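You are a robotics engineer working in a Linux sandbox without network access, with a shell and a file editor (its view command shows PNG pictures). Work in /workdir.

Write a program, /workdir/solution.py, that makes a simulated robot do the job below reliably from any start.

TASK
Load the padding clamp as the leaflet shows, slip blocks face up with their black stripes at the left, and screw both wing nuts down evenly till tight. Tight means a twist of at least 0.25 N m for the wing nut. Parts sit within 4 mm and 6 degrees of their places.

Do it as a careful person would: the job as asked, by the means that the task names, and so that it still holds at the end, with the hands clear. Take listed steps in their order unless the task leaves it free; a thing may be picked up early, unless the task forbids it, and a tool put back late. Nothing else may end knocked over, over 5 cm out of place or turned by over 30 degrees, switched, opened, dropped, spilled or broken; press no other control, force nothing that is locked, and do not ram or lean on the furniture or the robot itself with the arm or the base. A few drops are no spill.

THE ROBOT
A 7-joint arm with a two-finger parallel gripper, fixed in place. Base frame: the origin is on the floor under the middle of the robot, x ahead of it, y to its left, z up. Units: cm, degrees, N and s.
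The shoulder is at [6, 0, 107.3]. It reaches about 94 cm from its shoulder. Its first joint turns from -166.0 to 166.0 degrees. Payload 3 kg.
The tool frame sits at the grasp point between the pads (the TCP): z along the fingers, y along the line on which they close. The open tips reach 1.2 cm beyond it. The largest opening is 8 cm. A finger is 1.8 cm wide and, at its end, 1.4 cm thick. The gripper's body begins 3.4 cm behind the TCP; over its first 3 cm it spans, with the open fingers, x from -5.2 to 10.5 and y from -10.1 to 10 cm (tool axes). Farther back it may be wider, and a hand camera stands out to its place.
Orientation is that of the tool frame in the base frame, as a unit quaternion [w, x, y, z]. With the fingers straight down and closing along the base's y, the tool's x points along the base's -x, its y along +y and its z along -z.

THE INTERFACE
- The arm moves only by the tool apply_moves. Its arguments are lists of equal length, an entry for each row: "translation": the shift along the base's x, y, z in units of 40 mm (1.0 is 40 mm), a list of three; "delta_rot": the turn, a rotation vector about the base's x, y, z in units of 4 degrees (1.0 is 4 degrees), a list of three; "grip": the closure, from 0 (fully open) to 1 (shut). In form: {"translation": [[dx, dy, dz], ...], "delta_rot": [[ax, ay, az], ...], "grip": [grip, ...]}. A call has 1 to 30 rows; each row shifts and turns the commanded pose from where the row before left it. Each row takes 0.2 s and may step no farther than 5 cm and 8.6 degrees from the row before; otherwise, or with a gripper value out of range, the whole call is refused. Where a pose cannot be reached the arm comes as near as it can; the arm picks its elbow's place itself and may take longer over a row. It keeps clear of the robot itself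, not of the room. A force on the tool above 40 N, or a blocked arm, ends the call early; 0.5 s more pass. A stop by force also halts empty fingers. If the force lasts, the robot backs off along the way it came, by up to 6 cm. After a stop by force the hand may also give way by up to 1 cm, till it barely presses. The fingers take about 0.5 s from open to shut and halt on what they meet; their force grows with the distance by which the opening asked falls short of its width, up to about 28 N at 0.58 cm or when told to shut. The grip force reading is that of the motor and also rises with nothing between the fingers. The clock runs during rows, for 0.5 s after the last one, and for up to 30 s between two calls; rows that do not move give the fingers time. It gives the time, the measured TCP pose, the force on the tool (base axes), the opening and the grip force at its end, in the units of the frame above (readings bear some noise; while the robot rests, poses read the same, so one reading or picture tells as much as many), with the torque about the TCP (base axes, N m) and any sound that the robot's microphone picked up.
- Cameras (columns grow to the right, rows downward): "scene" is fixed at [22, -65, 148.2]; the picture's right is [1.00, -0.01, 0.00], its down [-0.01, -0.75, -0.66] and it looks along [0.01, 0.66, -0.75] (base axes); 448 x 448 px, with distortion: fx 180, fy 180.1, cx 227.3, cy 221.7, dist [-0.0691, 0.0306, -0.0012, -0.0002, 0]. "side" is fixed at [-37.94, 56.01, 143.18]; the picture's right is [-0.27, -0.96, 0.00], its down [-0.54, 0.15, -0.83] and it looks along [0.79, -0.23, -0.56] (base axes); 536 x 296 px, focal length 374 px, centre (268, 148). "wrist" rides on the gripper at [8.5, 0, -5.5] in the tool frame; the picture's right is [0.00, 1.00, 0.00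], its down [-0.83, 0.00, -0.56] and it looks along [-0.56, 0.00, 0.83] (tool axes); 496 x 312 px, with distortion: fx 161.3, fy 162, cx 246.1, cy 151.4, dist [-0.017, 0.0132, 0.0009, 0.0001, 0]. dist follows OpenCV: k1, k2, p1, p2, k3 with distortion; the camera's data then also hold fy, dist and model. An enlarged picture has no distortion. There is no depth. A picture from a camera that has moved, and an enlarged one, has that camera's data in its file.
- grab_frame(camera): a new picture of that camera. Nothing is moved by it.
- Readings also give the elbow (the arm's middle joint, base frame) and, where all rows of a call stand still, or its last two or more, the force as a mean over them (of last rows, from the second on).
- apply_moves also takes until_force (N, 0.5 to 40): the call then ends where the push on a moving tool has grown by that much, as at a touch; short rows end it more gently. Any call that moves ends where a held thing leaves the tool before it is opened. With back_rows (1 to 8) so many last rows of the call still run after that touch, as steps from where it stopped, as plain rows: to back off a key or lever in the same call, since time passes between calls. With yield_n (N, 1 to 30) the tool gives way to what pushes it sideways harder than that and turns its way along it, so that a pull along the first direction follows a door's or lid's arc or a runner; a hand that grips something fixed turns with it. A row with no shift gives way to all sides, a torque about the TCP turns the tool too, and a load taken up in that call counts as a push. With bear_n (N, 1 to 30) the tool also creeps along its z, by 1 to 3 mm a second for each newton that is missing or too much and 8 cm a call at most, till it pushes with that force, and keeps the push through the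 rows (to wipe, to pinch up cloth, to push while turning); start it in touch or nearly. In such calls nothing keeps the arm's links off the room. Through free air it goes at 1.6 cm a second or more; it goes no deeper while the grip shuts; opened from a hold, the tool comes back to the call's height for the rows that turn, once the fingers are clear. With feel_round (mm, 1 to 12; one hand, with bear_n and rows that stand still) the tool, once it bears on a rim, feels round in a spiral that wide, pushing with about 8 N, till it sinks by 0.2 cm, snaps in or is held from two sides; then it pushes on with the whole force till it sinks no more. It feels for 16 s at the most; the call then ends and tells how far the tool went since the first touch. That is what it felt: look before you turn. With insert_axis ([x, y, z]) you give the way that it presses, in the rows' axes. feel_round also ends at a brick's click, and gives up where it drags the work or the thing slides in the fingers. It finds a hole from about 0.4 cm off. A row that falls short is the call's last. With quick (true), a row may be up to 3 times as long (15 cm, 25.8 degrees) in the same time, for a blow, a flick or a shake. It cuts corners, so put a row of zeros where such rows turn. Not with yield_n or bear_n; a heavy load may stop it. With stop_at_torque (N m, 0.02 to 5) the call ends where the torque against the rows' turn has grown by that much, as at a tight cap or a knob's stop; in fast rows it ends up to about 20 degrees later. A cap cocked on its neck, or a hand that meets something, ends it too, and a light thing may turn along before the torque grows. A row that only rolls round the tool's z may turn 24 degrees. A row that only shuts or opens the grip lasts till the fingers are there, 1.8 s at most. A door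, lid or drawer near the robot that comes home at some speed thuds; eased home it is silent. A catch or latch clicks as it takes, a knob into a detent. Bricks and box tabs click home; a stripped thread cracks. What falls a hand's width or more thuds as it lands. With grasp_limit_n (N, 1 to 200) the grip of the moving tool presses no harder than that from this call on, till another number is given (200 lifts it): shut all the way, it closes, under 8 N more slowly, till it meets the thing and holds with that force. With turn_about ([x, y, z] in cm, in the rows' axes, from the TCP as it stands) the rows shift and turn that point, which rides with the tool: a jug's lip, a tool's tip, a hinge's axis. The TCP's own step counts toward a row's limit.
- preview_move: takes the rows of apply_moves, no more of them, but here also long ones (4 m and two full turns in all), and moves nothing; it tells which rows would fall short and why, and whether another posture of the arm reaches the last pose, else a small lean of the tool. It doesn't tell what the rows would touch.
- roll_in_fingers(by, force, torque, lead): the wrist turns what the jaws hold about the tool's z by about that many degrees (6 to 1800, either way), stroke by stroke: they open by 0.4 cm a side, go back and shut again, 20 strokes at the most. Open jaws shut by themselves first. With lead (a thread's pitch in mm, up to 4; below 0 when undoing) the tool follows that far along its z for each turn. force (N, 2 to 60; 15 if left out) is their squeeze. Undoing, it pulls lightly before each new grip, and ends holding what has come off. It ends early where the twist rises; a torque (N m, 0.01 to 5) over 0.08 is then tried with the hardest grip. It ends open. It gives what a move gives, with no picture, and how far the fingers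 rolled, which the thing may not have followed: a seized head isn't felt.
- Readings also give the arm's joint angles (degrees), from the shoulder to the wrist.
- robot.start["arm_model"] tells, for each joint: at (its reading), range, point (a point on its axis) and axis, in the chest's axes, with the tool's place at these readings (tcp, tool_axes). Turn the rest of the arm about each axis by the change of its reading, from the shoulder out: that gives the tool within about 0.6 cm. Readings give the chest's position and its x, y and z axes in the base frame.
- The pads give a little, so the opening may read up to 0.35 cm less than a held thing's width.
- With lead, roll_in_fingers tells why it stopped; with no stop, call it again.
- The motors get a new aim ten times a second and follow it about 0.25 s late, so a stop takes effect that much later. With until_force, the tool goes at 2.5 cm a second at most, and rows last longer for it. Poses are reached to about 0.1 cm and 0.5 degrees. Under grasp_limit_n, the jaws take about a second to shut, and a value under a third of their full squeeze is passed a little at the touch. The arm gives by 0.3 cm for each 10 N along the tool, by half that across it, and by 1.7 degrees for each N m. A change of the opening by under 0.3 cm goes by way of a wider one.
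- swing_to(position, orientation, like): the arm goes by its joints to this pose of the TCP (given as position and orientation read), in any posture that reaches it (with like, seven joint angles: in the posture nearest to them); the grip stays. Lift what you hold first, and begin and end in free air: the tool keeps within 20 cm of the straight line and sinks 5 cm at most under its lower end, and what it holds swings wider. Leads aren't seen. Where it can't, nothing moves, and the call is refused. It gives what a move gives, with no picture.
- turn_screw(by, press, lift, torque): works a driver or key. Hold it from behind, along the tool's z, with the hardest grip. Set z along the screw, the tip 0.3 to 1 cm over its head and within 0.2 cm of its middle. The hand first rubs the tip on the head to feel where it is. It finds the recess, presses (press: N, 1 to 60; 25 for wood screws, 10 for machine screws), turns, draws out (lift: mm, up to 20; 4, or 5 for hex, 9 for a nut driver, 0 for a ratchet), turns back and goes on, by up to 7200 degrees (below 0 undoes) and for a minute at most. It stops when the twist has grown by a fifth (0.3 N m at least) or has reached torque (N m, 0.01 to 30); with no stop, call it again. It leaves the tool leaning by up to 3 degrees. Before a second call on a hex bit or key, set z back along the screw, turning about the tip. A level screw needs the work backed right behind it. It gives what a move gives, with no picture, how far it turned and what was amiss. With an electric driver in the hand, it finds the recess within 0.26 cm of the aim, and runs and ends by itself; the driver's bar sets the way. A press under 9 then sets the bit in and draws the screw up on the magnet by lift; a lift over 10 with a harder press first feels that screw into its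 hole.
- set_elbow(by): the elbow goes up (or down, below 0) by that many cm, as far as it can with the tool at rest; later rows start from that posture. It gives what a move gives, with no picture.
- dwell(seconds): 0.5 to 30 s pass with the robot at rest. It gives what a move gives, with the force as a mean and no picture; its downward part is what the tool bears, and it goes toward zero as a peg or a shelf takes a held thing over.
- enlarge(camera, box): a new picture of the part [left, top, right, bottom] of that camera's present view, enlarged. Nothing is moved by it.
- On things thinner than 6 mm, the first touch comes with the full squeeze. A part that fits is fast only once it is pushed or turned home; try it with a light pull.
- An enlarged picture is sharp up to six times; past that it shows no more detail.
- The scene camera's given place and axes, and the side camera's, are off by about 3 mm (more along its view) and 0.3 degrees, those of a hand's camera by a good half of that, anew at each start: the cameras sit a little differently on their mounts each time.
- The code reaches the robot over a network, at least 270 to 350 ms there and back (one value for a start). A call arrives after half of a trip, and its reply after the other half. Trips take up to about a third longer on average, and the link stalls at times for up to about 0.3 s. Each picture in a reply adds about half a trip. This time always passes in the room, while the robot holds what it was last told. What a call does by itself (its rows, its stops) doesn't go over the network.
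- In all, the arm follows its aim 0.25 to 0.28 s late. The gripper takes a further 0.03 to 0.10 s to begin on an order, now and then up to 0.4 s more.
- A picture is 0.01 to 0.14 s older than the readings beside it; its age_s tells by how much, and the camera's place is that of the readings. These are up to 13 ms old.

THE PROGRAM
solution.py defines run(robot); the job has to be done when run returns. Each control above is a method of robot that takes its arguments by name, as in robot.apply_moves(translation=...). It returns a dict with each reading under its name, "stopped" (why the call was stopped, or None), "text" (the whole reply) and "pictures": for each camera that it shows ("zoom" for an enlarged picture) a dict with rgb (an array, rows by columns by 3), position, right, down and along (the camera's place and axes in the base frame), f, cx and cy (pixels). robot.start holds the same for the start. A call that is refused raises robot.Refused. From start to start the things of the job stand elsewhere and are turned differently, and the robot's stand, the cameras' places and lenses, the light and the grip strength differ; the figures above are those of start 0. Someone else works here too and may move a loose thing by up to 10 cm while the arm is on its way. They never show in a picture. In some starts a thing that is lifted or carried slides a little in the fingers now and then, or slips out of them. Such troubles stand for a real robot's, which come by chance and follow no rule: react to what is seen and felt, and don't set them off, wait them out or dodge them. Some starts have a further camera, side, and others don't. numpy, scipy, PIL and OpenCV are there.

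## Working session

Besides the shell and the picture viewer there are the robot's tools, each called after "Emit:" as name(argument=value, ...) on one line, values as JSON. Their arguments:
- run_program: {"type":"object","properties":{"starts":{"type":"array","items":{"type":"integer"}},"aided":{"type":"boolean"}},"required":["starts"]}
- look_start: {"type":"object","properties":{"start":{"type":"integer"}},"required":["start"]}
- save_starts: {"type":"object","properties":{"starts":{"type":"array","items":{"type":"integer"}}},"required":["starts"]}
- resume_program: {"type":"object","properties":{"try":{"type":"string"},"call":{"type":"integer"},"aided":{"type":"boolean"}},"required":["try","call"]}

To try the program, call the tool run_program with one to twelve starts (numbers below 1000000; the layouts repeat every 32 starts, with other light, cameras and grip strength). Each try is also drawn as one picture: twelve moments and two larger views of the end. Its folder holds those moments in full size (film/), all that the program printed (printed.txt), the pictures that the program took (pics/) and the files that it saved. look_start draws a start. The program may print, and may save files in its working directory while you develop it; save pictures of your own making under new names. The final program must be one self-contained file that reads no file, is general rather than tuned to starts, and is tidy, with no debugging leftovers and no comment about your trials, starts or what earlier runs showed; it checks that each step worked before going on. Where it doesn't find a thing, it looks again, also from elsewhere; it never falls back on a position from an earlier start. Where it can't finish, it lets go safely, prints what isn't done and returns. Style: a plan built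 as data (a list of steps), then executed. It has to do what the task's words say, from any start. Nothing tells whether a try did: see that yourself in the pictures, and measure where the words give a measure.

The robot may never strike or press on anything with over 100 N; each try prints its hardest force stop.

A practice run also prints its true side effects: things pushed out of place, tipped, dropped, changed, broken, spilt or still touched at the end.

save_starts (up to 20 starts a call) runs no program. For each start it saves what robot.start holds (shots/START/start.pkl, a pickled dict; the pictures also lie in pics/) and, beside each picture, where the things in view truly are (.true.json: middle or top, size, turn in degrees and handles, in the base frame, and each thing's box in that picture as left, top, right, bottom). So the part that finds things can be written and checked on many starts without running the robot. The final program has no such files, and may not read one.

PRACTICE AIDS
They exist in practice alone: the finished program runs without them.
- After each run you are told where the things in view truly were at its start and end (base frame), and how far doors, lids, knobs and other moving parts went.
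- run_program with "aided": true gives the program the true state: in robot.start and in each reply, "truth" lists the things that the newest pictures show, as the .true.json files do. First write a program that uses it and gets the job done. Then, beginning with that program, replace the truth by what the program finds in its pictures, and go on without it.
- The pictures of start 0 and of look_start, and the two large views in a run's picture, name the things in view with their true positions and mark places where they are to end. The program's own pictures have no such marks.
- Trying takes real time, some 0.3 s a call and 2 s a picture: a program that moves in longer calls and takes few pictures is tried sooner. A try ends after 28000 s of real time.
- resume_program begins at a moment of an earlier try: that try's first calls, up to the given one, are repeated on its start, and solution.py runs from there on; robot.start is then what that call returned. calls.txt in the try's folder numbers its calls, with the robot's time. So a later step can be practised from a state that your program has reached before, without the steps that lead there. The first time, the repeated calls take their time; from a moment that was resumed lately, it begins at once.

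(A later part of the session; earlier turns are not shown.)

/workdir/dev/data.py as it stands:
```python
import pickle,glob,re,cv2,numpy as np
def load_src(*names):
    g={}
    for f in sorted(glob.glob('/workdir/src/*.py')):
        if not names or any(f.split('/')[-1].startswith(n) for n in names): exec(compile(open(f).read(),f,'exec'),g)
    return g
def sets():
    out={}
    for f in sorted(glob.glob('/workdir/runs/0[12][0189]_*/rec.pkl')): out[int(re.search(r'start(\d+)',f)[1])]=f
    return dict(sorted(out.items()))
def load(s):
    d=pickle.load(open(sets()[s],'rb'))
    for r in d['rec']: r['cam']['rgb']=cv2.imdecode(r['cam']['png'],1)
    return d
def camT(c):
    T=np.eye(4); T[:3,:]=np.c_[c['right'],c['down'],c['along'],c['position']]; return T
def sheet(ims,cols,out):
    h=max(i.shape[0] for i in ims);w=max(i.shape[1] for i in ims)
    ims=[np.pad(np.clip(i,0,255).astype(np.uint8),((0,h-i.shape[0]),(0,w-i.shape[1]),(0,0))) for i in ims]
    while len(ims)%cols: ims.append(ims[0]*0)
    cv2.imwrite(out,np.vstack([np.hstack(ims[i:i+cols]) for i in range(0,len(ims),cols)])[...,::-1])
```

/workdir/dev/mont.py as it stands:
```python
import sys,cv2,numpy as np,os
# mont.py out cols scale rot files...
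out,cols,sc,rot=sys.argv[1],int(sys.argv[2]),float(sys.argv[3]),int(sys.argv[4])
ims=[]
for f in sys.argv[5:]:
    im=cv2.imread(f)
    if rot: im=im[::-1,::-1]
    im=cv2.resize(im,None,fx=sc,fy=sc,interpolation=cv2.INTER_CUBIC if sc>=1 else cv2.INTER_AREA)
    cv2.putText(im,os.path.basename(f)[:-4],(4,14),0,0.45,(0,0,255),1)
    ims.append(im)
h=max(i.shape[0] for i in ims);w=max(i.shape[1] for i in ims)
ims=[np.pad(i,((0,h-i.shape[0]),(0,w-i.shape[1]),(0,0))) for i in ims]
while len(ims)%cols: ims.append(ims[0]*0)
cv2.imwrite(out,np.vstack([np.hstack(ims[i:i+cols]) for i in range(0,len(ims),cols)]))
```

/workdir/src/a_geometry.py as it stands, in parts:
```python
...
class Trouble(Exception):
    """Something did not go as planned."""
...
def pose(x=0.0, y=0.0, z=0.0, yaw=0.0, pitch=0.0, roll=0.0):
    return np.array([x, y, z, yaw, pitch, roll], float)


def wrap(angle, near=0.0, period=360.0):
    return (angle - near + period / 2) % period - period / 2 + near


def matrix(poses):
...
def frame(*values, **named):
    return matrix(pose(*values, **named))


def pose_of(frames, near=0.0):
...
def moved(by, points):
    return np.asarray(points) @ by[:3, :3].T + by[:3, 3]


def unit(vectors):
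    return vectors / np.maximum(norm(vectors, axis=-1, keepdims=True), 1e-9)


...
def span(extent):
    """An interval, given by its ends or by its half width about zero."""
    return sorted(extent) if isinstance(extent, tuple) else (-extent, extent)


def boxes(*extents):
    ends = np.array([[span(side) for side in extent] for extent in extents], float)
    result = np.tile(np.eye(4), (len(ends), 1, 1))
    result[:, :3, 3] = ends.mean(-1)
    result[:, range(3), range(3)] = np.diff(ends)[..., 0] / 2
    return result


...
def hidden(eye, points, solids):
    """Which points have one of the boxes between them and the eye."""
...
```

View /workdir/dev/m1.png

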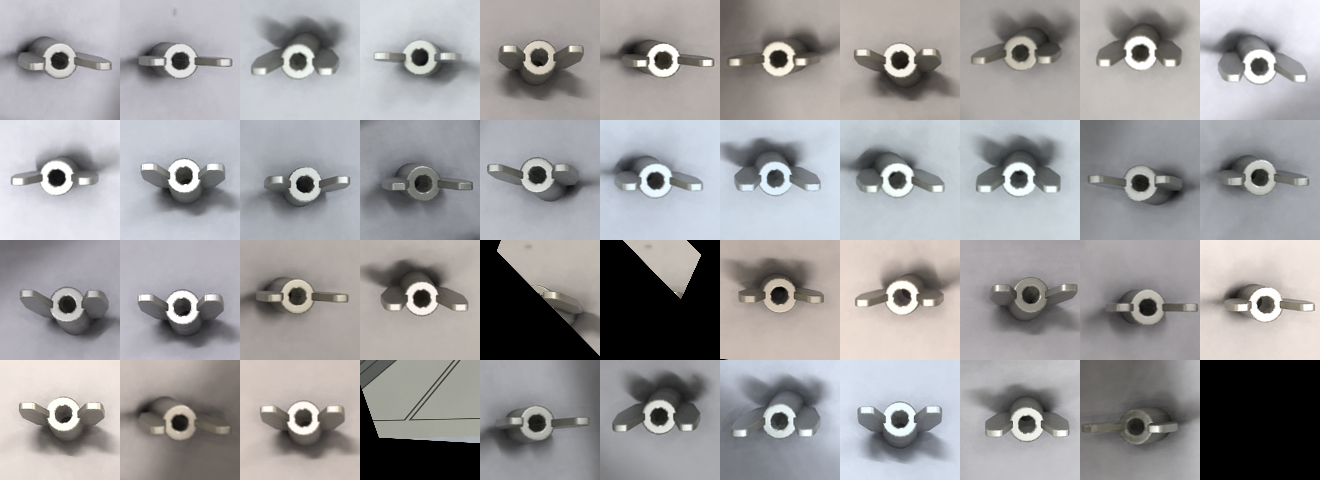

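View /workdir/dev/m2.png

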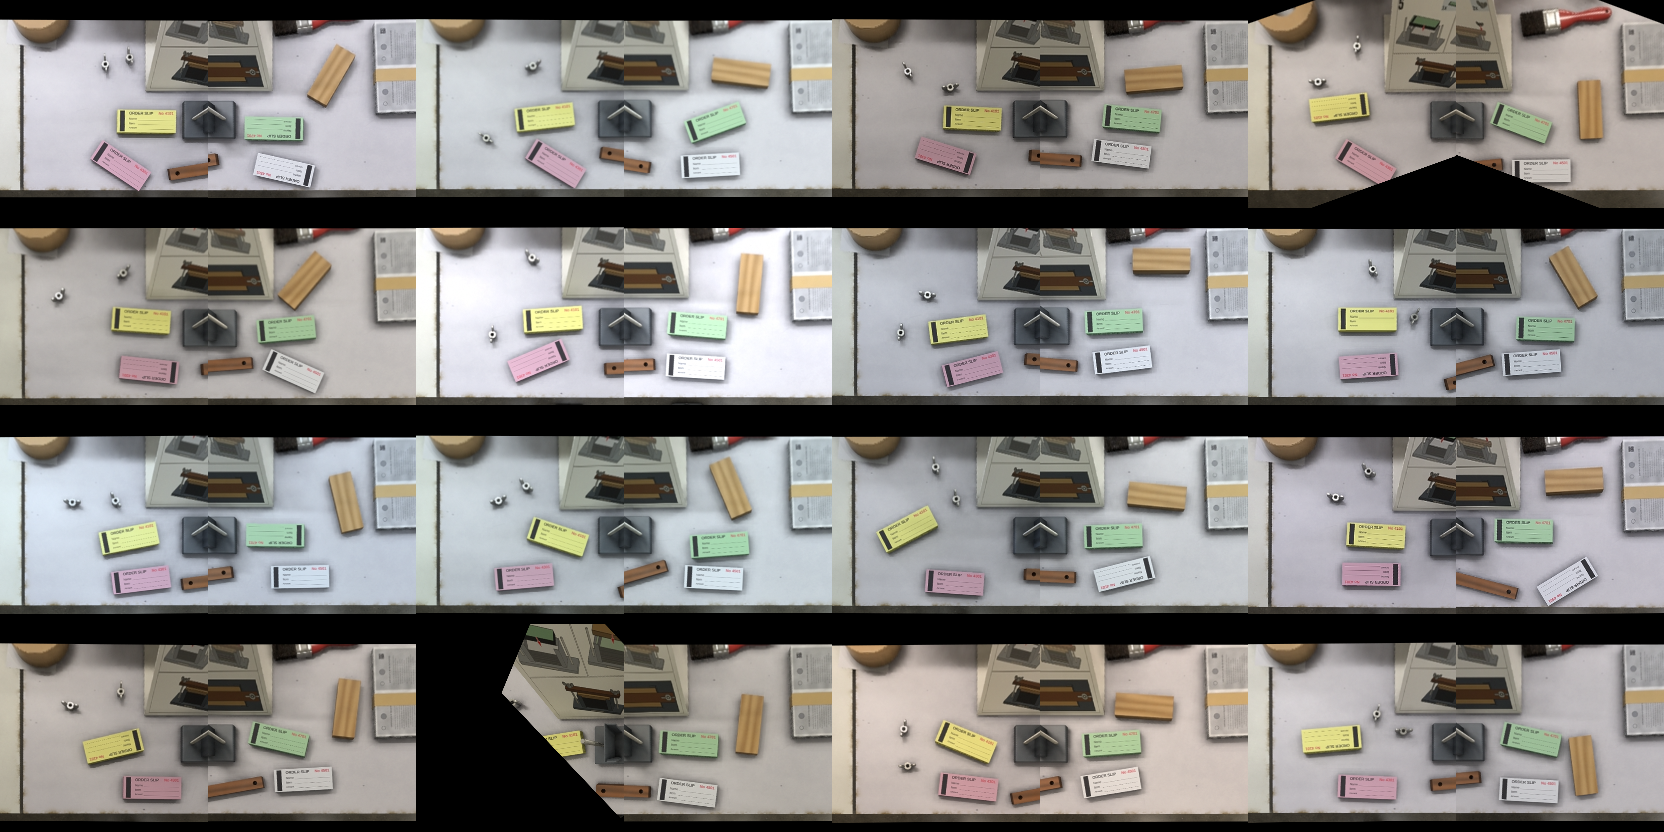

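```bash
cd /workdir; cat > src/b_things.py <<'EOF'


# ---------------------------------------------------------------- the things

# Kinds of edge: against the background, bright to the left, a thin dark line, any change.
OUTLINE, STEP, LINE, CREASE = range(4)
TABLE_COLOUR = (190, 187, 190)
PAPER = {'yellow': (222, 222, 138), 'pink': (197, 159, 175),
         'white': (205, 209, 213), 'green': (162, 198, 160)}
LAYER = 1.6
GUIDE_TOP = 9.1
STUD_X, STUD_TOP = 9.8, 11.8
BAR_TOP = 6 * LAYER + 1.4


def edges(path, kind, radius=0.0, spacing=0.35):
    """Rows of point, tangent, kind and rounding radius along a path."""
    rows = []
    for start, end in zip(np.array(path[:-1], float), np.array(path[1:], float)):
        count = max(1, round(norm(end - start) / spacing))
        rows += [[*(start + (end - start) * (i + 0.5) / count), *unit(end - start), kind, radius]
                 for i in range(count)]
    return np.array(rows)


def rectangle(x, y, z):
    (left, right), (front, back) = span(x), span(y)
    return [(left, front, z), (right, front, z), (right, back, z), (left, back, z), (left, front, z)]


def circle(x, radius, z):
    return [(x + radius * np.cos(a), radius * np.sin(a), z) for a in np.linspace(0, 2 * np.pi, 33)]


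def outline(solids, radius=0.0):
    """Every edge of the boxes, both ways round; a view picks those that it sees as the outline."""
    rows = []
    for box in solids:
        core = box @ np.diag([*(1 - radius / norm(box[:3, :3], axis=0)), 1])
        for start, end in product(product((-1, 1), repeat=3), repeat=2):
            if np.count_nonzero(np.subtract(start, end)) == 1:
                rows.append(edges(moved(core, [start, end]), OUTLINE, radius))
    return np.concatenate(rows)


@dataclass(eq=False)
class Shape:
    solids: np.ndarray
    edges: np.ndarray
    top: float = 0.0                            # height of the face that is seen from above
    paint: list = field(default_factory=list)   # that face as (polygon, colour), from the ground up
    period: float = 180.0                       # the turn after which it looks the same


def slab(length, width, height, colour, marks=(), paint=(), period=180.0):
    solids = boxes((length / 2, width / 2, (0, height)))
    ground = [(rectangle(length / 2 + 0.9, width / 2 + 0.9, 0), TABLE_COLOUR),
              (rectangle(length / 2, width / 2, 0), colour)]
    return Shape(solids, np.concatenate([outline(solids), *marks]), height, ground + list(paint), period)


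def slip_block(colour):
    stripe = rectangle((-6.4, -5.2), 2.5, LAYER)
    marks = [edges(rectangle(7, 2.7, LAYER), STEP), edges(stripe[::-1], STEP, spacing=0.2)]
    marks += [edges([(-2, y, LAYER), (6.3, y, LAYER)], LINE) for y in (0.24, -0.86, -1.96)]
    paint = [(stripe, (50, 50, 50)),
             (rectangle((-4.15, 1.55), (1.55, 2.25), 0), np.multiply(colour, 0.7)),
             (rectangle((2.9, 6.4), (1.55, 2.25), 0), np.multiply(colour, (1, 0.75, 0.75)))]
    return slab(14, 5.4, LAYER, colour, marks, paint, period=360.0)


def clamp_bar():
    holes = [circle(x, 0.52, 1.4) for x in (-STUD_X, STUD_X)]
    return slab(23.2, 2.8, 1.4, (122, 86, 60), [edges(hole[::-1], CREASE) for hole in holes],
                [(hole, (45, 35, 30)) for hole in holes])


def wing_nut():
    profile = [(0.85, 1.3), (1.4, 2.05), (1.85, 2.05), (2.07, 1.8), (2.07, 1.35), (1.6, 0.7)]
    wings = [edges([(side * x, y, z) for x, z in profile], CREASE, spacing=0.12)
             for side, y in product((-1, 1), (-0.2, 0.2))]
    hole, hub = circle(0, 0.43, 1.1), circle(0, 0.8, 1.1)
    return Shape(boxes((0.9, 0.9, (0, 1.1)), (2.07, 0.2, (0.3, 2.05))),
                 np.concatenate([edges(hole[::-1], STEP), edges(hub, STEP), *wings]), 1.1,
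                 [(circle(0, 1.15, 0), (140,) * 3), (hub, (220,) * 3), (hole, (40,) * 3)])


def padding_clamp():
    plates = [(12, 4.5, (0, LAYER))]
    for side in (-1, 1):
        plates.append(((side * 7.2, side * 7.5), 3.2, (LAYER, GUIDE_TOP)))
        plates += [((side * 5.6, side * 7.2), (lip * 2.9, lip * 3.2), (LAYER, GUIDE_TOP)) for lip in (-1, 1)]
    studs = [((x - 0.4, x + 0.4), 0.4, (LAYER, STUD_TOP)) for x in (-STUD_X, STUD_X)]
    return Shape(boxes(*plates, *studs), outline(boxes(*plates), 0.1), LAYER,
                 [(rectangle(14, 6.5, 0), TABLE_COLOUR), (rectangle(12, 4.5, 0), (62, 68, 76))])


LEAFLET_FACE = frame(y=7.3, z=0.3, roll=60)
BLOCKS = {name: slip_block(colour) for name, colour in PAPER.items()}
BOARD = slab(14, 5.4, LAYER, (175, 143, 98))
BAR, NUT, CLAMP = clamp_bar(), wing_nut(), padding_clamp()
LEAFLET = Shape(np.concatenate([LEAFLET_FACE @ boxes((21, (0, 30.2), (-0.3, 0))), boxes((21, (7.4, 26.5), (0, 0.3)))]),
                edges(moved(LEAFLET_FACE, rectangle(21, (0, 30.2), 0)), CREASE, spacing=0.7))
EOF
cat > src/c_vision.py <<'EOF'


# ---------------------------------------------------------------- seeing

@dataclass(eq=False)
class View:
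    """An enlarged picture of the hand camera."""
    rgb: np.ndarray
    focal: float
    centre: np.ndarray
    camera: np.ndarray   # the camera's frame: x right, y down, z ahead
    blinds: np.ndarray   # boxes that block the sight

    @property
    def eye(self):
        return self.camera[:3, 3]

    def pixels(self, points):
        local = moved(inv(self.camera), points)
        return local[..., :2] / np.maximum(local[..., 2:], 0.01) * self.focal + self.centre

    def colours(self, points):
        return cv2.remap(self.rgb, self.pixels(points).astype(np.float32), None,
                         cv2.INTER_LINEAR, borderMode=cv2.BORDER_REPLICATE)

    def sees(self, points):
        pixels = self.pixels(points)
        framed = np.all((pixels > 2) & (pixels < np.subtract(self.rgb.shape[1::-1], 3)), axis=1)
        return framed & ~hidden(self.eye, points, self.blinds)


def tones(rgb):
    """Brightness and two hues, in which light and colour cast are mere offsets."""
    red, green, blue = np.moveaxis(np.log(np.asarray(rgb, np.float32) + 30), -1, 0)
    return np.stack([(red + green + blue) / 3, 3 * (red - green), 2 * (green - blue)], axis=-1)


def search(view, shape, middle, radius, scale, yaws, count=1):
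    """Match the shape's paint against a plan of the table round `middle`: a list of (score, frame)."""
    ticks = np.arange(-radius, radius, 1 / scale)
    grid = np.stack([*np.meshgrid(ticks, ticks), np.full((len(ticks),) * 2, shape.top)], axis=-1) + middle
    seen = view.sees(grid.reshape(-1, 3)).reshape(grid.shape[:2])
    plan = cv2.GaussianBlur(tones(view.colours(grid)), (0, 0), 0.8)
    plan += np.random.default_rng(0).normal(0, 0.03, plan.shape).astype(np.float32)
    half = int(norm(np.array(shape.paint[0][0])[:, :2], axis=1).max() * scale) + 1
    size = 2 * half + 1
    scores = []
    for yaw in yaws:
        canvas = np.full((4 * size, 4 * size, 4), (*shape.paint[0][1], 0), np.float32)
        for polygon, colour in shape.paint:
            ring = moved(frame(yaw=yaw), polygon)[:, :2] * 4 * scale + 2 * size - 0.5
            cv2.fillPoly(canvas, [np.int32(ring.round())], (*map(float, colour), 1.0))
        canvas = cv2.resize(canvas, (size, size), interpolation=cv2.INTER_AREA)
        pattern = cv2.GaussianBlur(tones(canvas[..., :3]), (0, 0), 0.8)
        scores.append(cv2.matchTemplate(plan, pattern, cv2.TM_CCOEFF_NORMED, mask=np.uint8(canvas[..., 3] > 0.5)))
    inner = np.s_[half:-half, half:-half]
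    places, scores = grid[inner], np.nan_to_num(scores) * seen[inner]
    found = []
    for _ in range(count):
        turn, row, column = np.unravel_index(scores.argmax(), scores.shape)
        found.append((scores[turn, row, column], frame(*places[row, column, :2], middle[2], yaws[turn])))
        scores[:, norm(places - places[row, column], axis=-1) < 2.5] = 0
    return found


def visible_edges(view, shape, placed):
    """Edge points in sight, with the direction across each edge and its kind."""
    points = moved(placed, shape.edges[:, :3])
    across = unit(np.cross(points - view.eye, shape.edges[:, 3:6] @ placed[:3, :3].T))
    points += shape.edges[:, 7:] * across
    kinds, solids = shape.edges[:, 6].astype(int), placed @ shape.solids
    beside = points + 0.08 * across
    masked = (kinds == OUTLINE) & hidden(view.eye, beside + 30 * unit(beside - view.eye), solids)
    keep = view.sees(points) & ~masked
    return points[keep], across[keep], kinds[keep]


def trace(view, shape, placed, reach):
    """Look for each edge within `reach` of where it should be.

    Gives the points, the directions across, the offsets found, their trust and a pixel's size there.
    """
    points, across, kinds = visible_edges(view, shape, placed)
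    if len(points) < 10:
        raise Trouble('a thing is out of sight')
    pixel = 0.01 / norm(view.pixels(points + 0.01 * across) - view.pixels(points), axis=1)
    extent = max(2.5, reach / np.median(pixel))
    steps = np.arange(-round(2 * extent) - 5, round(2 * extent) + 6) / 2
    profile = view.colours(points[:, None] + (pixel[:, None] * steps)[..., None] * across[:, None])
    change = 2 * norm(gaussian_filter1d(profile, 1.6, axis=1, order=1), axis=2) / np.sqrt(3)
    fall = -2 * gaussian_filter1d(profile.max(2), 1.6, axis=1, order=1)
    dip = -3 * np.gradient(fall, axis=1)
    strength = np.choose(kinds[:, None], [change, fall, dip, change])
    peaks = (strength >= np.roll(strength, 1, 1)) & (strength > np.roll(strength, -1, 1)) & (abs(steps) <= extent)
    rating = np.where(peaks, strength, 0) * (1 - 0.5 * (steps / extent) ** 2)
    index, best = np.arange(len(points)), rating.argmax(1)
    before, peak, after = (strength[index, np.clip(best + k, 0, len(steps) - 1)] for k in (-1, 0, 1))
    shift = np.clip((after - before) / (4 * np.maximum(2 * peak - before - after, 1e-6)), -0.5, 0.5)
    trust = np.clip((rating[index, best] - 2) / 6, 0, 1)
    return points, across, (steps[best] + shift) * pixel, trust, pixel


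def levers(about, points, across):
    """How far each edge moves across itself for a small change of the pose of the frame `about`."""
    points, across = moved(inv(about), points), across @ about[:3, :3]
    return np.c_[across, np.radians(np.cross(points, across))[:, ::-1]]


def solve(rows, offsets, trust, pixel, freedom, drift, reach):
    """Robust step of the unknowns, whose total `drift` is expected to stay within about `freedom`."""
    stiffness = 1 / np.maximum(freedom, 1e-5) ** 2
    step = np.zeros(len(drift))
    for share in (1, 0.6, 0.4, 0.25, 0.15, 0.1, 0.1):
        misfit = (offsets - rows @ step) / np.maximum(share * reach, pixel)
        weighted = rows.T * trust / (1 + misfit ** 2) ** 2 / (1.5 * pixel) ** 2
        step = np.linalg.solve(weighted @ rows + np.diag(stiffness), weighted @ offsets - stiffness * drift)
    return step


def narrowing(reach):
    return reach * np.array([1, 1, 0.6, 0.3, 0.15, 0, 0])


def agreement(view, shape, placed):
    """The share of the edges that lie where they should."""
    _, _, offsets, trust, pixel = trace(view, shape, placed, 0)
    return np.mean(trust * np.exp(-(offsets / np.maximum(1.5 * pixel, 0.06)) ** 2 / 2))


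def fit(view, shape, placed, freedom, reach):
    """Draw a shape onto its edges in the picture: its frame and how well it agrees."""
    drift = np.zeros(6)
    for width in narrowing(reach):
        points, across, *found = trace(view, shape, placed, width)
        step = solve(levers(placed, points, across), *found, freedom, drift, width)
        placed, drift = placed @ matrix(step), drift + step
    return placed, agreement(view, shape, placed)


def calibrate(views):
    """Fit the clamp and the error of the camera's mount to views from all round."""
    freedom = np.r_[pose(2, 2, 2, 3), pose(0.2, 0.2, 0.3, 0.2, 0.2, 0.2)]
    placed, mount, drift = np.eye(4), np.eye(4), np.zeros(12)
    for width in narrowing(0.8):
        data = []
        for view in views:
            points, across, *found = trace(view, CLAMP, placed, width)
            data.append([np.c_[levers(placed, points, across), -levers(view.camera, points, across)], *found])
        step = solve(*map(np.concatenate, zip(*data)), freedom, drift, width)
        placed, mount, drift = placed @ matrix(step[:6]), mount @ matrix(step[6:]), drift + step
        for view in views:
            view.camera = view.camera @ matrix(step[6:])
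    return placed, mount, min(agreement(view, CLAMP, placed) for view in views)
EOF
cat >> dev/data.py <<'EOF'
def mkview(g,r,B,mount=np.eye(4),extra=None):
    c=r['cam']; w=r['width']/2; Bi=np.linalg.inv(B)
    bl=Bi@r['hand']@g['boxes']((2.3,10.3,(3.2,11)),*[b for s in(-1,1) for b in((1.05,(s*(w-.15),s*(w+1.55)),1.35),(1.2,(s*(w+.2),s*(w+2.7)),(1,3.4)))])
    if extra is not None: bl=np.concatenate([bl,extra])
    return g['View'](c['rgb'].astype(np.float32),c['f'],np.array([c['cx'],c['cy']]),Bi@camT(c)@mount,bl)
def draw(g,v,items,sc=2):
    im=cv2.resize(np.clip(v.rgb,0,255).astype(np.uint8),None,fx=sc,fy=sc,interpolation=cv2.INTER_CUBIC)
    for shape,T in items:
        try: P,A,o,t,px=g['trace'](v,shape,T,0)
        except Exception: continue
        for p,ok in zip(v.pixels(P),(abs(o)<1.2*px)&(t>.3)): cv2.circle(im,tuple(np.round((p+.5)*sc-.5).astype(int).tolist()),1,(0,255,0) if ok else (255,0,0),-1)
    return im[::-1,::-1]
EOF
cat > dev/t2.py <<'EOF'
from data import *
import time,sys
g=load_src('a','b','c'); globals().update(g); np.set_printoptions(precision=2,suppress=True,linewidth=200)
cal={}
for s in sets():
    d=load(s); B=d['B']; B0=frame(z=76); out=[]; t0=time.time()
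    for r in d['rec']:
        if r['tag']!='survey': continue
        v=mkview(g,r,B0); mid=moved(inv(B0)@r['hand'],[12,0,0])*[1,1,0]
        sc,T=search(v,CLAMP,mid,55,1.5,range(0,180,5))[0]; e=pose_of(inv(B)@B0@T); out.append('%.2f%s'%(sc,'*' if norm(e[:2])<2 and abs(wrap(e[3],0,180))<5 else '(%d,%d)'%tuple(e[:2])))
    t1=time.time()
    vs=[mkview(g,r,B) for r in d['rec'] if r['tag']=='clamp']
    T,M,q=calibrate(vs); cal[s]=(B@T,M)
    print(s,*out,pose_of(B@T)[:4],pose_of(M),'%.2f'%q,'%.1f %.1f'%(t1-t0,time.time()-t1))
    if s==9: sheet([draw(g,v,[(CLAMP,T)]) for v in vs[:4]],2,'m1.png')
pickle.dump(cal,open('cal.pkl','wb'))
EOF
cd dev; python3 t2.py
```

```text
3 0.55(-8,4) 0.49(29,-23) 0.62* [ 33.36  44.62  76.2  -44.94] [ 0.13  0.11 -0.07 -0.09 -0.16  0.05] 0.75 1.2 0.2
4 0.66* 0.57* 0.54* [ 47.55  30.61  76.19 -45.17] [ 0.02  0.12 -0.23  0.21  0.11  0.02] 0.68 1.3 0.2
5 0.64* 0.57(28,-23) 0.56(-9,-23) [ 51.14  41.22  76.26 -45.12] [ 0.1   0.29 -0.51 -0.19 -0.3   0.18] 0.73 1.3 0.2
6 0.55(8,-23) 0.54(29,-87) 0.60* [ 51.09  41.14  76.15 -44.9 ] [ 0.06  0.2  -0.03  0.1  -0.03  0.18] 0.66 1.3 0.2
8 0.55(30,-23) 0.53(32,-83) 0.63* [ 47.61  37.61  75.73 -44.98] [ 0.16  0.19  0.2   0.09  0.02 -0.07] 0.70 1.2 0.2
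9 0.66* 0.66(0,0) 0.50(-13,-22) [ 33.38  37.66  76.24 -45.  ] [ 0.28  0.07 -0.14 -0.15 -0.16 -0.01] 0.71 1.2 0.2
10 0.59(-8,3) 0.55(36,-78) 0.57* [ 47.57  37.7   76.18 -45.05] [ 0.24  0.13 -0.68 -0.01  0.01 -0.01] 0.72 1.2 0.2
11 0.54(26,-23) 0.55(32,-85) 0.58* [ 47.61  37.53  76.17 -45.05] [ 0.13  0.03 -0.13 -0.15 -0.22  0.08] 0.77 1.3 0.2
12 0.55(4,-23) 0.56(38,-83) 0.61* [ 47.54  44.67  76.11 -45.  ] [ 0.16  0.07 -0.48  0.06  0.   -0.27] 0.70 1.2 0.2
14 0.66(0,0) 0.60(-8,4) 0.49(-80,-22) [ 47.58  30.47  76.17 -44.9 ] [ 0.14  0.14 -0.26 -0.2  -0.22  0.  ] 0.70 1.2 0.2
15 0.63* 0.48(28,-22) 0.62* [ 36.88  41.22  76.18 -44.99] [ 0.08  0.25 -0.25 -0.13 -0.18  0.03] 0.74 1.2 0.2
16 0.57* 0.52(30,-23) 0.53(-7,5) [ 43.87  41.21  76.18 -45.06] [ 0.35  0.36 -0.   -0.26 -0.19  0.09] 0.69 1.2 0.2
18 0.63(-9,4) 0.57(52,-72) 0.66* [ 36.96  41.24  76.07 -45.16] [-0.12  0.12 -0.35  0.1   0.07 -0.24] 0.71 1.2 0.2
19 0.56(-7,5) 0.57* 0.49(-69,-23) [ 51.11  41.07  76.23 -44.86] [ 0.3   0.09 -0.23 -0.2  -0.21 -0.16] 0.68 1.2 0.2
20 0.64* 0.53(1,-1) 0.54(-39,-22) [ 47.48  37.52  76.13 -44.91] [ 0.15  0.1  -0.2  -0.16 -0.2  -0.13] 0.76 1.2 0.2
21 0.61* 0.51(35,-22) 0.61* [ 40.56  37.6   76.07 -44.82] [ 0.35 -0.1   0.1  -0.17 -0.05 -0.1 ] 0.72 1.2 0.2
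23 0.55* 0.52(4,-22) 0.55(-33,-71) [ 40.56  44.71  76.22 -44.96] [ 0.12  0.05 -0.69 -0.15 -0.09  0.12] 0.65 1.2 0.2
24 0.63* 0.54(16,-23) 0.56* [ 51.05  41.13  75.83 -44.97] [ 0.17  0.01 -0.22 -0.09 -0.01 -0.03] 0.66 1.2 0.2
25 0.58* 0.57* 0.58(-11,-25) [ 36.99  48.19  76.17 -44.99] [ 0.16  0.08 -0.5  -0.16 -0.17  0.01] 0.75 1.2 0.2
27 0.64(-9,4) 0.56(44,-74) 0.62* [ 40.38  44.63  76.12 -44.85] [ 0.2   0.08 -0.32 -0.15 -0.09 -0.07] 0.74 1.2 0.2
28 0.55(31,-23) 0.55(38,-83) 0.61* [ 47.53  44.62  76.15 -44.89] [ 0.14  0.11 -0.3  -0.15 -0.22  0.02] 0.78 1.2 0.2
29 0.58(0,-1) 0.55* 0.53(-41,-22) [ 47.61  37.67  76.22 -44.94] [-0.01  0.16 -0.55 -0.19 -0.35  0.18] 0.70 1.2 0.2
```

View /workdir/dev/m1.png

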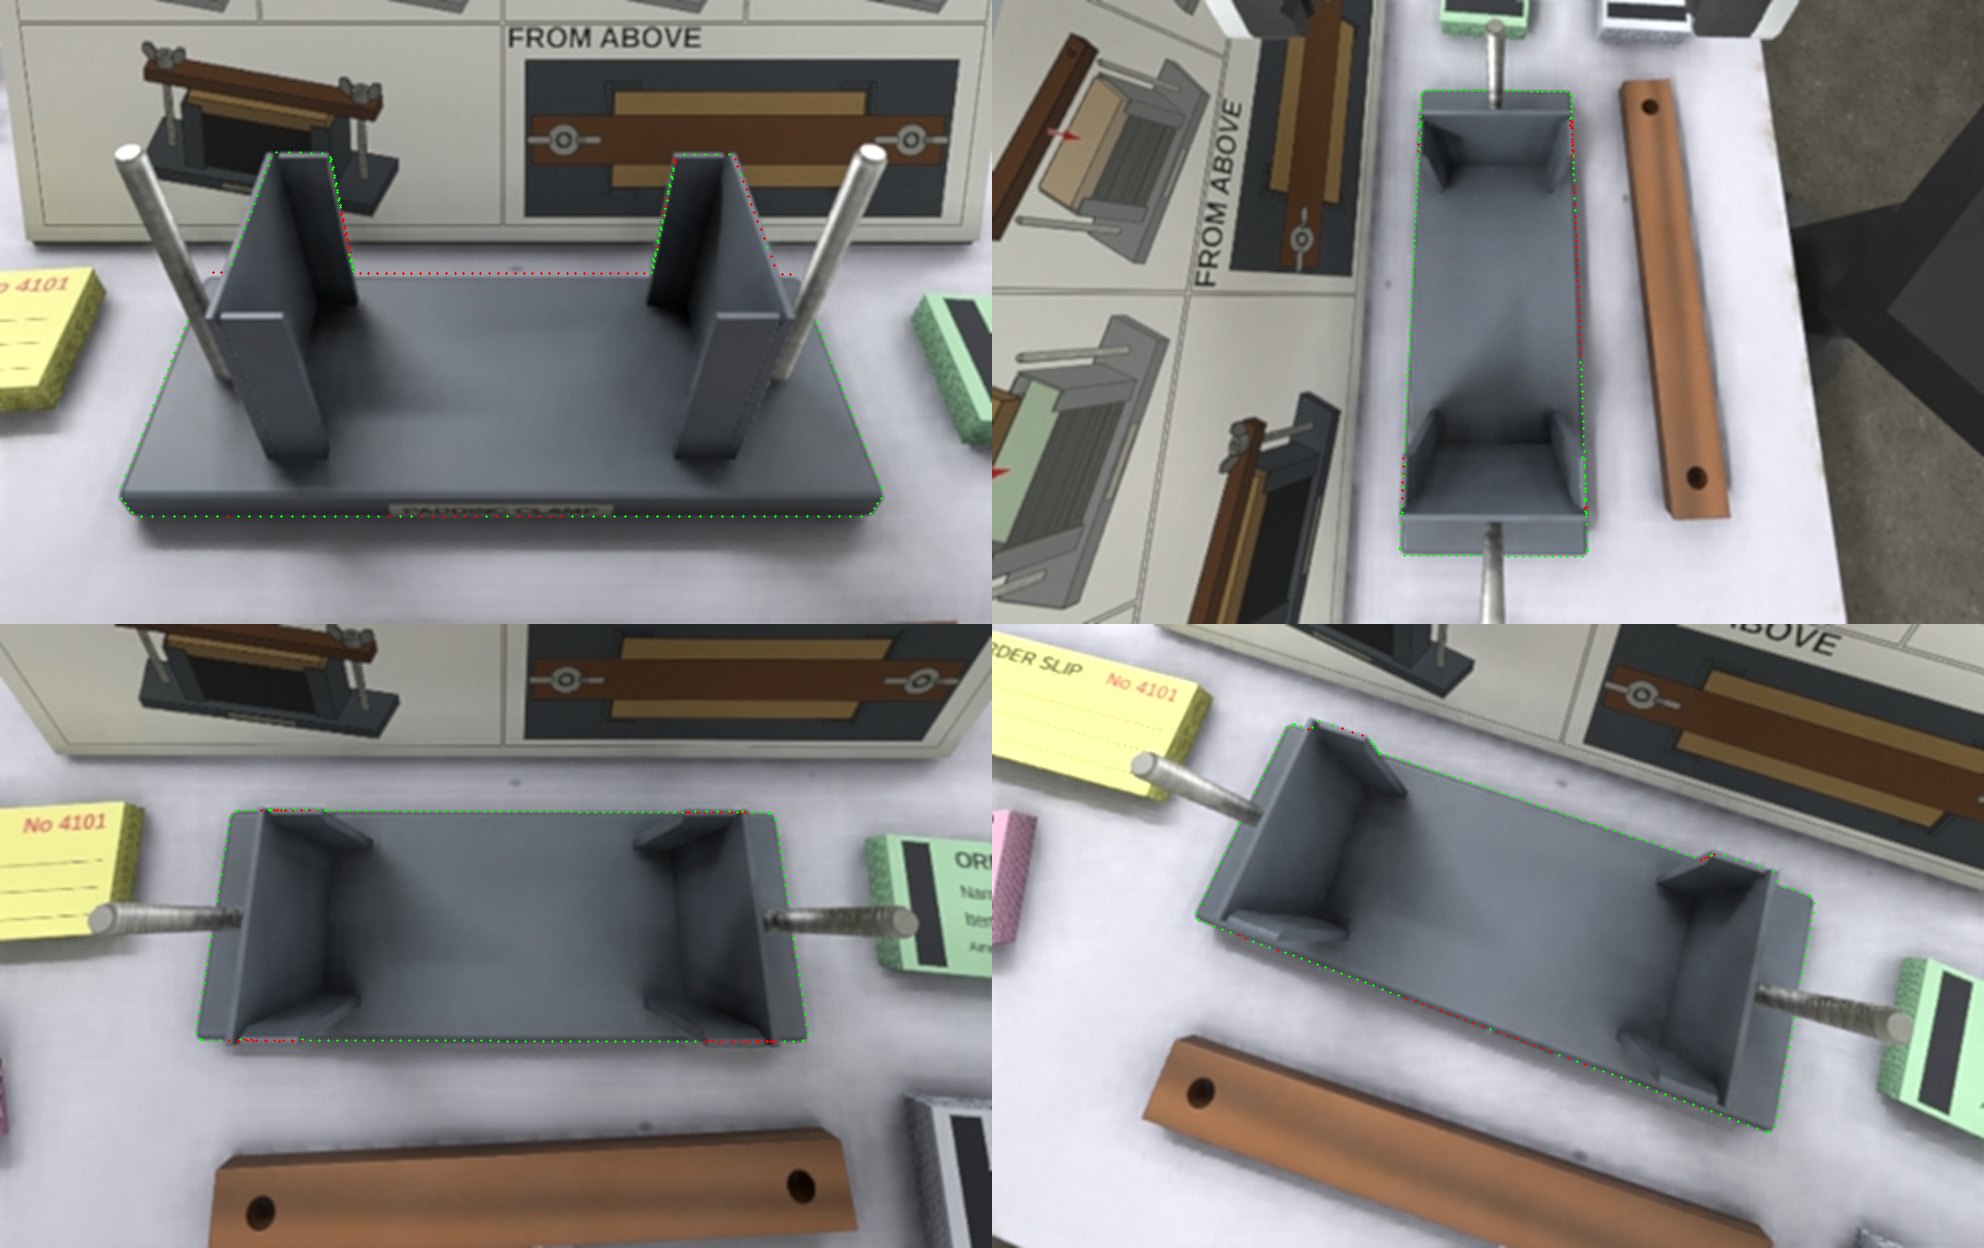

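```bash
cd /workdir/dev; cat >> data.py <<'EOF'
def exactB(B):
    B=B.copy(); k=5/2**.5
    if abs(B[0,0]-.7071)<.01:
        for i,o in enumerate((33.375,30.547)): B[i,3]=o+k*round((B[i,3]-o)/k)
    return B
EOF
sed -i "s/np.array(\[c\['cx'\],c\['cy'\]\]),Bi/np.array([c['cx'],c['cy']])-.5,Bi/" data.py
cat > t3.py <<'EOF'
from data import *
from scipy.optimize import least_squares
g=load_src('a','b','c'); globals().update(g); np.set_printoptions(precision=3,suppress=True,linewidth=200)
S=[s for s in sets() if s not in(9,19,25)]
# gather edge observations after a free fit of each view
OBS=[]
for s in S:
    d=load(s); B=exactB(d['B']); row=[]
    for r in [r for r in d['rec'] if r['tag'] in('clamp','clamp0')]:
        v=mkview(g,r,B); T,q=fit(v,CLAMP,np.eye(4),pose(1,1,1,1,1,1),.6)
        P,A,o,t,px=trace(v,CLAMP,T,.2); k=t>.8
        Pm=moved(inv(T),P); o2=o+dot(P-Pm,A)
        row.append((Pm[k],A[k],o2[k],px[k],v.camera,inv(B)@r['hand']))
    OBS.append(row)
pickle.dump(OBS,open('obs.pkl','wb'))
EOF
python3 t3.py; cat > t4.py <<'EOF'
from data import *
g=load_src('a','b','c'); globals().update(g); np.set_printoptions(precision=3,suppress=True,linewidth=200)
OBS=pickle.load(open('obs.pkl','rb'))
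names='baseL baseW baseH bottom gX gY gTop lipX lipTop bright round'.split()
def dims(P,A,px):
    base=(abs(P[:,0])>11.5)|(abs(P[:,1])>4); gd=~base; sx,sy=np.sign(P[:,0]),np.sign(P[:,1]); lip=gd&(abs(P[:,0])<7.2)
    rnd=np.abs(A).sum(1)-1
    return np.c_[base*(abs(P[:,0])>11.7)*sx*A[:,0],base*(abs(P[:,1])>4.2)*sy*A[:,1],base*(P[:,2]>1.3)*A[:,2],base*(P[:,2]<.3)*1.,gd*(abs(P[:,0])>7.2)*sx*A[:,0],gd*(abs(P[:,1])>2.85)*sy*A[:,1],(gd&~lip)*(P[:,2]>8.9)*A[:,2],gd*(abs(P[:,0])<5.85)*sx*A[:,0],lip*(P[:,2]>8.9)*A[:,2],px,-rnd*base]
def intr(P,A,cam):
    Q=moved(inv(cam),P); a=A@cam[:3,:3]
    return np.c_[a[:,0]*Q[:,0]+a[:,1]*Q[:,1],a[:,0]*Q[:,0]-a[:,1]*Q[:,1],a[:,0]*Q[:,2],a[:,1]*Q[:,2]]/100
for mode in ('mount','mount+intr','mount+clamp','mount+intr+clamp','perview'):
    rows=[];rhs=[];W=[]
    for i,row in enumerate(OBS):
        loc=[]
        for j,(P,A,o,px,cam,hand) in enumerate(row):
            L=-levers(cam,P,A)
            if mode=='perview': Z=np.zeros((len(P),36)); Z[:,6*j:6*j+6]=L; L=Z
            if 'intr' in mode: L=np.c_[L,intr(P,A,cam)]
            if 'clamp' in mode: L=np.c_[L,levers(np.eye(4),P,A)]
            loc.append((dims(P,A,px),L,o,px))
        rows.append([np.concatenate(x) for x in zip(*loc)])
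    n=rows[0][1].shape[1]; N=len(names)+n*len(rows); x=np.zeros(N)
    for it in range(8):
        H=np.eye(N)*4; b=np.zeros(N); res=[]
        for i,(D,L,o,px) in enumerate(rows):
            idx=np.r_[0:len(names),len(names)+n*i+np.arange(n)]; J=np.c_[D,L]; r=(o-J@x[idx])/px; w=(1/(1+(r/.5)**2) if it else 1)/(px*.5)**2; res.append(r)
            H[np.ix_(idx,idx)]+=J.T*w@J; b[idx]+=J.T*w@o
        x=np.linalg.solve(H,b)
    X=x[len(names):].reshape(len(rows),n)
    print(mode,'median px %.3f'%np.median(abs(np.concatenate(res))),dict(zip(names,x.round(2).tolist())))
    if mode!='perview': print('  mean',X.mean(0)); print('  std ',X.std(0))
    else: X=X.reshape(len(rows),6,6); print(X.mean(0)); print((X-X.mean(1,keepdims=True)).std(0))
EOF
python3 t4.py
```

```text
mount median px 0.444 {'baseL': 0.02, 'baseW': 0.02, 'baseH': -0.01, 'bottom': -0.04, 'gX': -0.14, 'gY': 0.01, 'gTop': 0.03, 'lipX': -0.03, 'lipTop': 0.06, 'bright': -0.21, 'round': 0.23}
  mean [ 0.026 -0.006  0.034 -0.007  0.024  0.032]
  std  [0.107 0.087 0.197 0.122 0.138 0.162]
mount+intr median px 0.402 {'baseL': 0.04, 'baseW': 0.01, 'baseH': -0.02, 'bottom': -0.05, 'gX': -0.13, 'gY': 0.01, 'gTop': 0.02, 'lipX': -0.01, 'lipTop': 0.05, 'bright': -0.12, 'round': 0.23}
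  mean [ 0.031 -0.01   0.022 -0.011 -0.01  -0.117 -0.125 -0.083 -0.054  0.252]
  std  [0.106 0.086 0.211 0.12  0.254 0.33  0.197 0.059 0.272 0.696]
mount+clamp median px 0.172 {'baseL': -0.02, 'baseW': -0.01, 'baseH': -0.14, 'bottom': -0.03, 'gX': -0.15, 'gY': 0.02, 'gTop': -0.12, 'lipX': 0.0, 'lipTop': -0.08, 'bright': 0.17, 'round': 0.19}
  mean [ 0.01  -0.026  0.134  0.059  0.003  0.053  0.025  0.013  0.006 -0.059  0.038  0.059]
  std  [0.092 0.116 0.366 0.196 0.133 0.239 0.055 0.063 0.394 0.187 0.132 0.1  ]
mount+intr+clamp median px 0.163 {'baseL': -0.05, 'baseW': -0.03, 'baseH': -0.15, 'bottom': -0.03, 'gX': -0.17, 'gY': 0.01, 'gTop': -0.13, 'lipX': -0.01, 'lipTop': -0.11, 'bright': 0.17, 'round': 0.18}
  mean [ 0.007 -0.048  0.123  0.071  0.005 -0.13   0.237  0.009  0.     0.342  0.023  0.012 -0.007 -0.077  0.051  0.071]
  std  [0.094 0.113 0.417 0.236 0.23  0.133 0.327 0.161 0.192 0.498 0.055 0.064 0.44  0.239 0.122 0.098]
perview median px 0.149 {'baseL': 0.04, 'baseW': 0.0, 'baseH': -0.12, 'bottom': -0.03, 'gX': -0.12, 'gY': -0.05, 'gTop': 0.01, 'lipX': 0.02, 'lipTop': 0.03, 'bright': 0.24, 'round': 0.15}
[[-0.003 -0.271 -0.257  0.004  0.057 -0.284]
 [ 0.099 -0.135 -0.09  -0.03  -0.095 -0.287]
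 [ 0.03  -0.016 -0.045 -0.05  -0.046  0.002]
 [-0.019 -0.032 -0.069  0.01   0.11  -0.074]
 [-0.123  0.019 -0.044  0.064  0.302 -0.021]
 [-0.003 -0.325 -0.187  0.031  0.059 -0.836]]
[[0.071 0.079 0.04  0.046 0.105 0.121]
 [0.176 0.103 0.133 0.132 0.287 0.206]
 [0.214 0.105 0.047 0.122 0.395 0.147]
 [0.096 0.192 0.078 0.063 0.158 0.507]
 [0.127 0.102 0.032 0.051 0.212 0.184]
 [0.1   0.069 0.042 0.054 0.143 0.164]]
```

```bash
cd /workdir/dev; cat > t5.py <<'EOF'
from data import *
g=load_src('a','b','c'); globals().update(g); np.set_printoptions(precision=3,suppress=True,linewidth=200)
NOM=np.array([[0,.8267,.5626,-8.5],[1,0,0,0],[0,.5626,-.8267,5.5],[0,0,0,1]])
for s in (3,10):
    d=load(s); M=np.array([pose_of(inv(NOM)@inv(r['hand'])@camT(r['cam'])) for r in d['rec']]); print(M.mean(0),M.std(0))
OBS=pickle.load(open('obs.pkl','rb'))
def groups(P):
    x,y,z=abs(P[:,0]),abs(P[:,1]),P[:,2]; base=(x>11.5)|(y>4)
    G=np.full(len(P),'other',object)
    G[base&(x>11.7)&(z>1.4)]='baseEndTop'; G[base&(y>4.2)&(z>1.4)&(x<11.7)]='baseSideTop'; G[base&(z<.2)]='baseBottom'
    G[~base&(x>7.25)&(z<8.3)]='cornerLow'; G[~base&(x>7.25)&(z>8.3)&(z<8.95)]='cornerUp'; G[~base&(x>7.15)&(z>8.95)&(y<3)]='endTop'
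    G[~base&(x<5.85)&(z<8.3)]='lipLow';G[~base&(x<7.15)&(z>8.95)]='lipTop'
    return G
names=['baseEndTop','baseSideTop','baseBottom','cornerLow','cornerUp','endTop','lipLow','lipTop']
def dims(P,A):
    G=groups(P); a=A*np.c_[np.sign(P[:,:2]),np.ones(len(P))]
    return np.concatenate([(G==n)[:,None]*a for n in names],1)
rows=[[np.concatenate(x) for x in zip(*[(dims(P,A),np.c_[-levers(cam,P,A),levers(np.eye(4),P,A)[:,[0,1,3,4,5]]],o,px,groups(P)) for P,A,o,px,cam,hand in row])] for row in OBS]
K=3*len(names); n=11; N=K+n*len(rows); x=np.zeros(N)
for it in range(8):
    H=np.eye(N)*100; b=np.zeros(N); res=[]
    for i,(D,L,o,px,G) in enumerate(rows):
        idx=np.r_[0:K,K+n*i+np.arange(n)]; J=np.c_[D,L]; r=(o-J@x[idx])/px; w=(1/(1+(r/.5)**2) if it else 1)/(px*.5)**2; res.append(r)
        H[np.ix_(idx,idx)]+=J.T*w@J; b[idx]+=J.T*w@o
    x=np.linalg.solve(H,b)
res=np.concatenate(res); G=np.concatenate([r[4] for r in rows])
for i,nm in enumerate(names): print(nm,(G==nm).sum(),x[3*i:3*i+3],np.median(abs(res[G==nm])).round(2))
X=x[K:].reshape(-1,n); print(X.mean(0),X.std(0),sep='\n')
S=[s for s in sets() if s not in(9,19,25)]
R=np.array([pose_of(inv(NOM)@inv(r['hand'])@camT(r['cam'])) for r in [load(s)['rec'][4] for s in S]]); print('reported',R.mean(0),R.std(0),'\nsum',(R+X[:,:6]).std(0))
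EOF
python3 t5.py; cd ..; python3 dev/mont.py dev/m1.png 2 2 1 runs/005_start1/pics/{024,036}_zoom.png
```

```text
[ 0.024 -0.075 -0.034 -0.066 -0.065 -0.008] [0.047 0.032 0.028 0.069 0.045 0.036]
[ 0.04   0.025  0.032 -0.03  -0.002 -0.043] [0.036 0.031 0.015 0.047 0.055 0.043]
baseEndTop 5210 [-0.003 -0.015 -0.024] 0.13
baseSideTop 9032 [-0.056  0.024 -0.172] 0.15
baseBottom 1408 [-0.038 -0.082  0.073] 0.13
cornerLow 0 [0. 0. 0.] nan
cornerUp 265 [-0.111  0.011 -0.006] 0.49
endTop 946 [-0.152 -0.023  0.148] 0.23
lipLow 2166 [ 0.054  0.156 -0.198] 0.34
lipTop 1041 [-0.052  0.038  0.087] 0.48
[ 0.017  0.046 -0.116  0.013  0.     0.031  0.026  0.016 -0.02   0.027  0.077]
[0.095 0.091 0.199 0.094 0.115 0.111 0.055 0.065 0.08  0.064 0.087]
reported [-0.026 -0.012  0.005 -0.039  0.021  0.01 ] [0.049 0.053 0.028 0.072 0.073 0.044] 
sum [0.105 0.109 0.195 0.124 0.119 0.115]
numpy/_core/fromnumeric.py:3860: RuntimeWarning: Mean of empty slice.
  return _methods._mean(a, axis=axis, dtype=dtype,
numpy/_core/_methods.py:144: RuntimeWarning: invalid value encountered in scalar divide
  ret = ret.dtype.type(ret / rcount)
```

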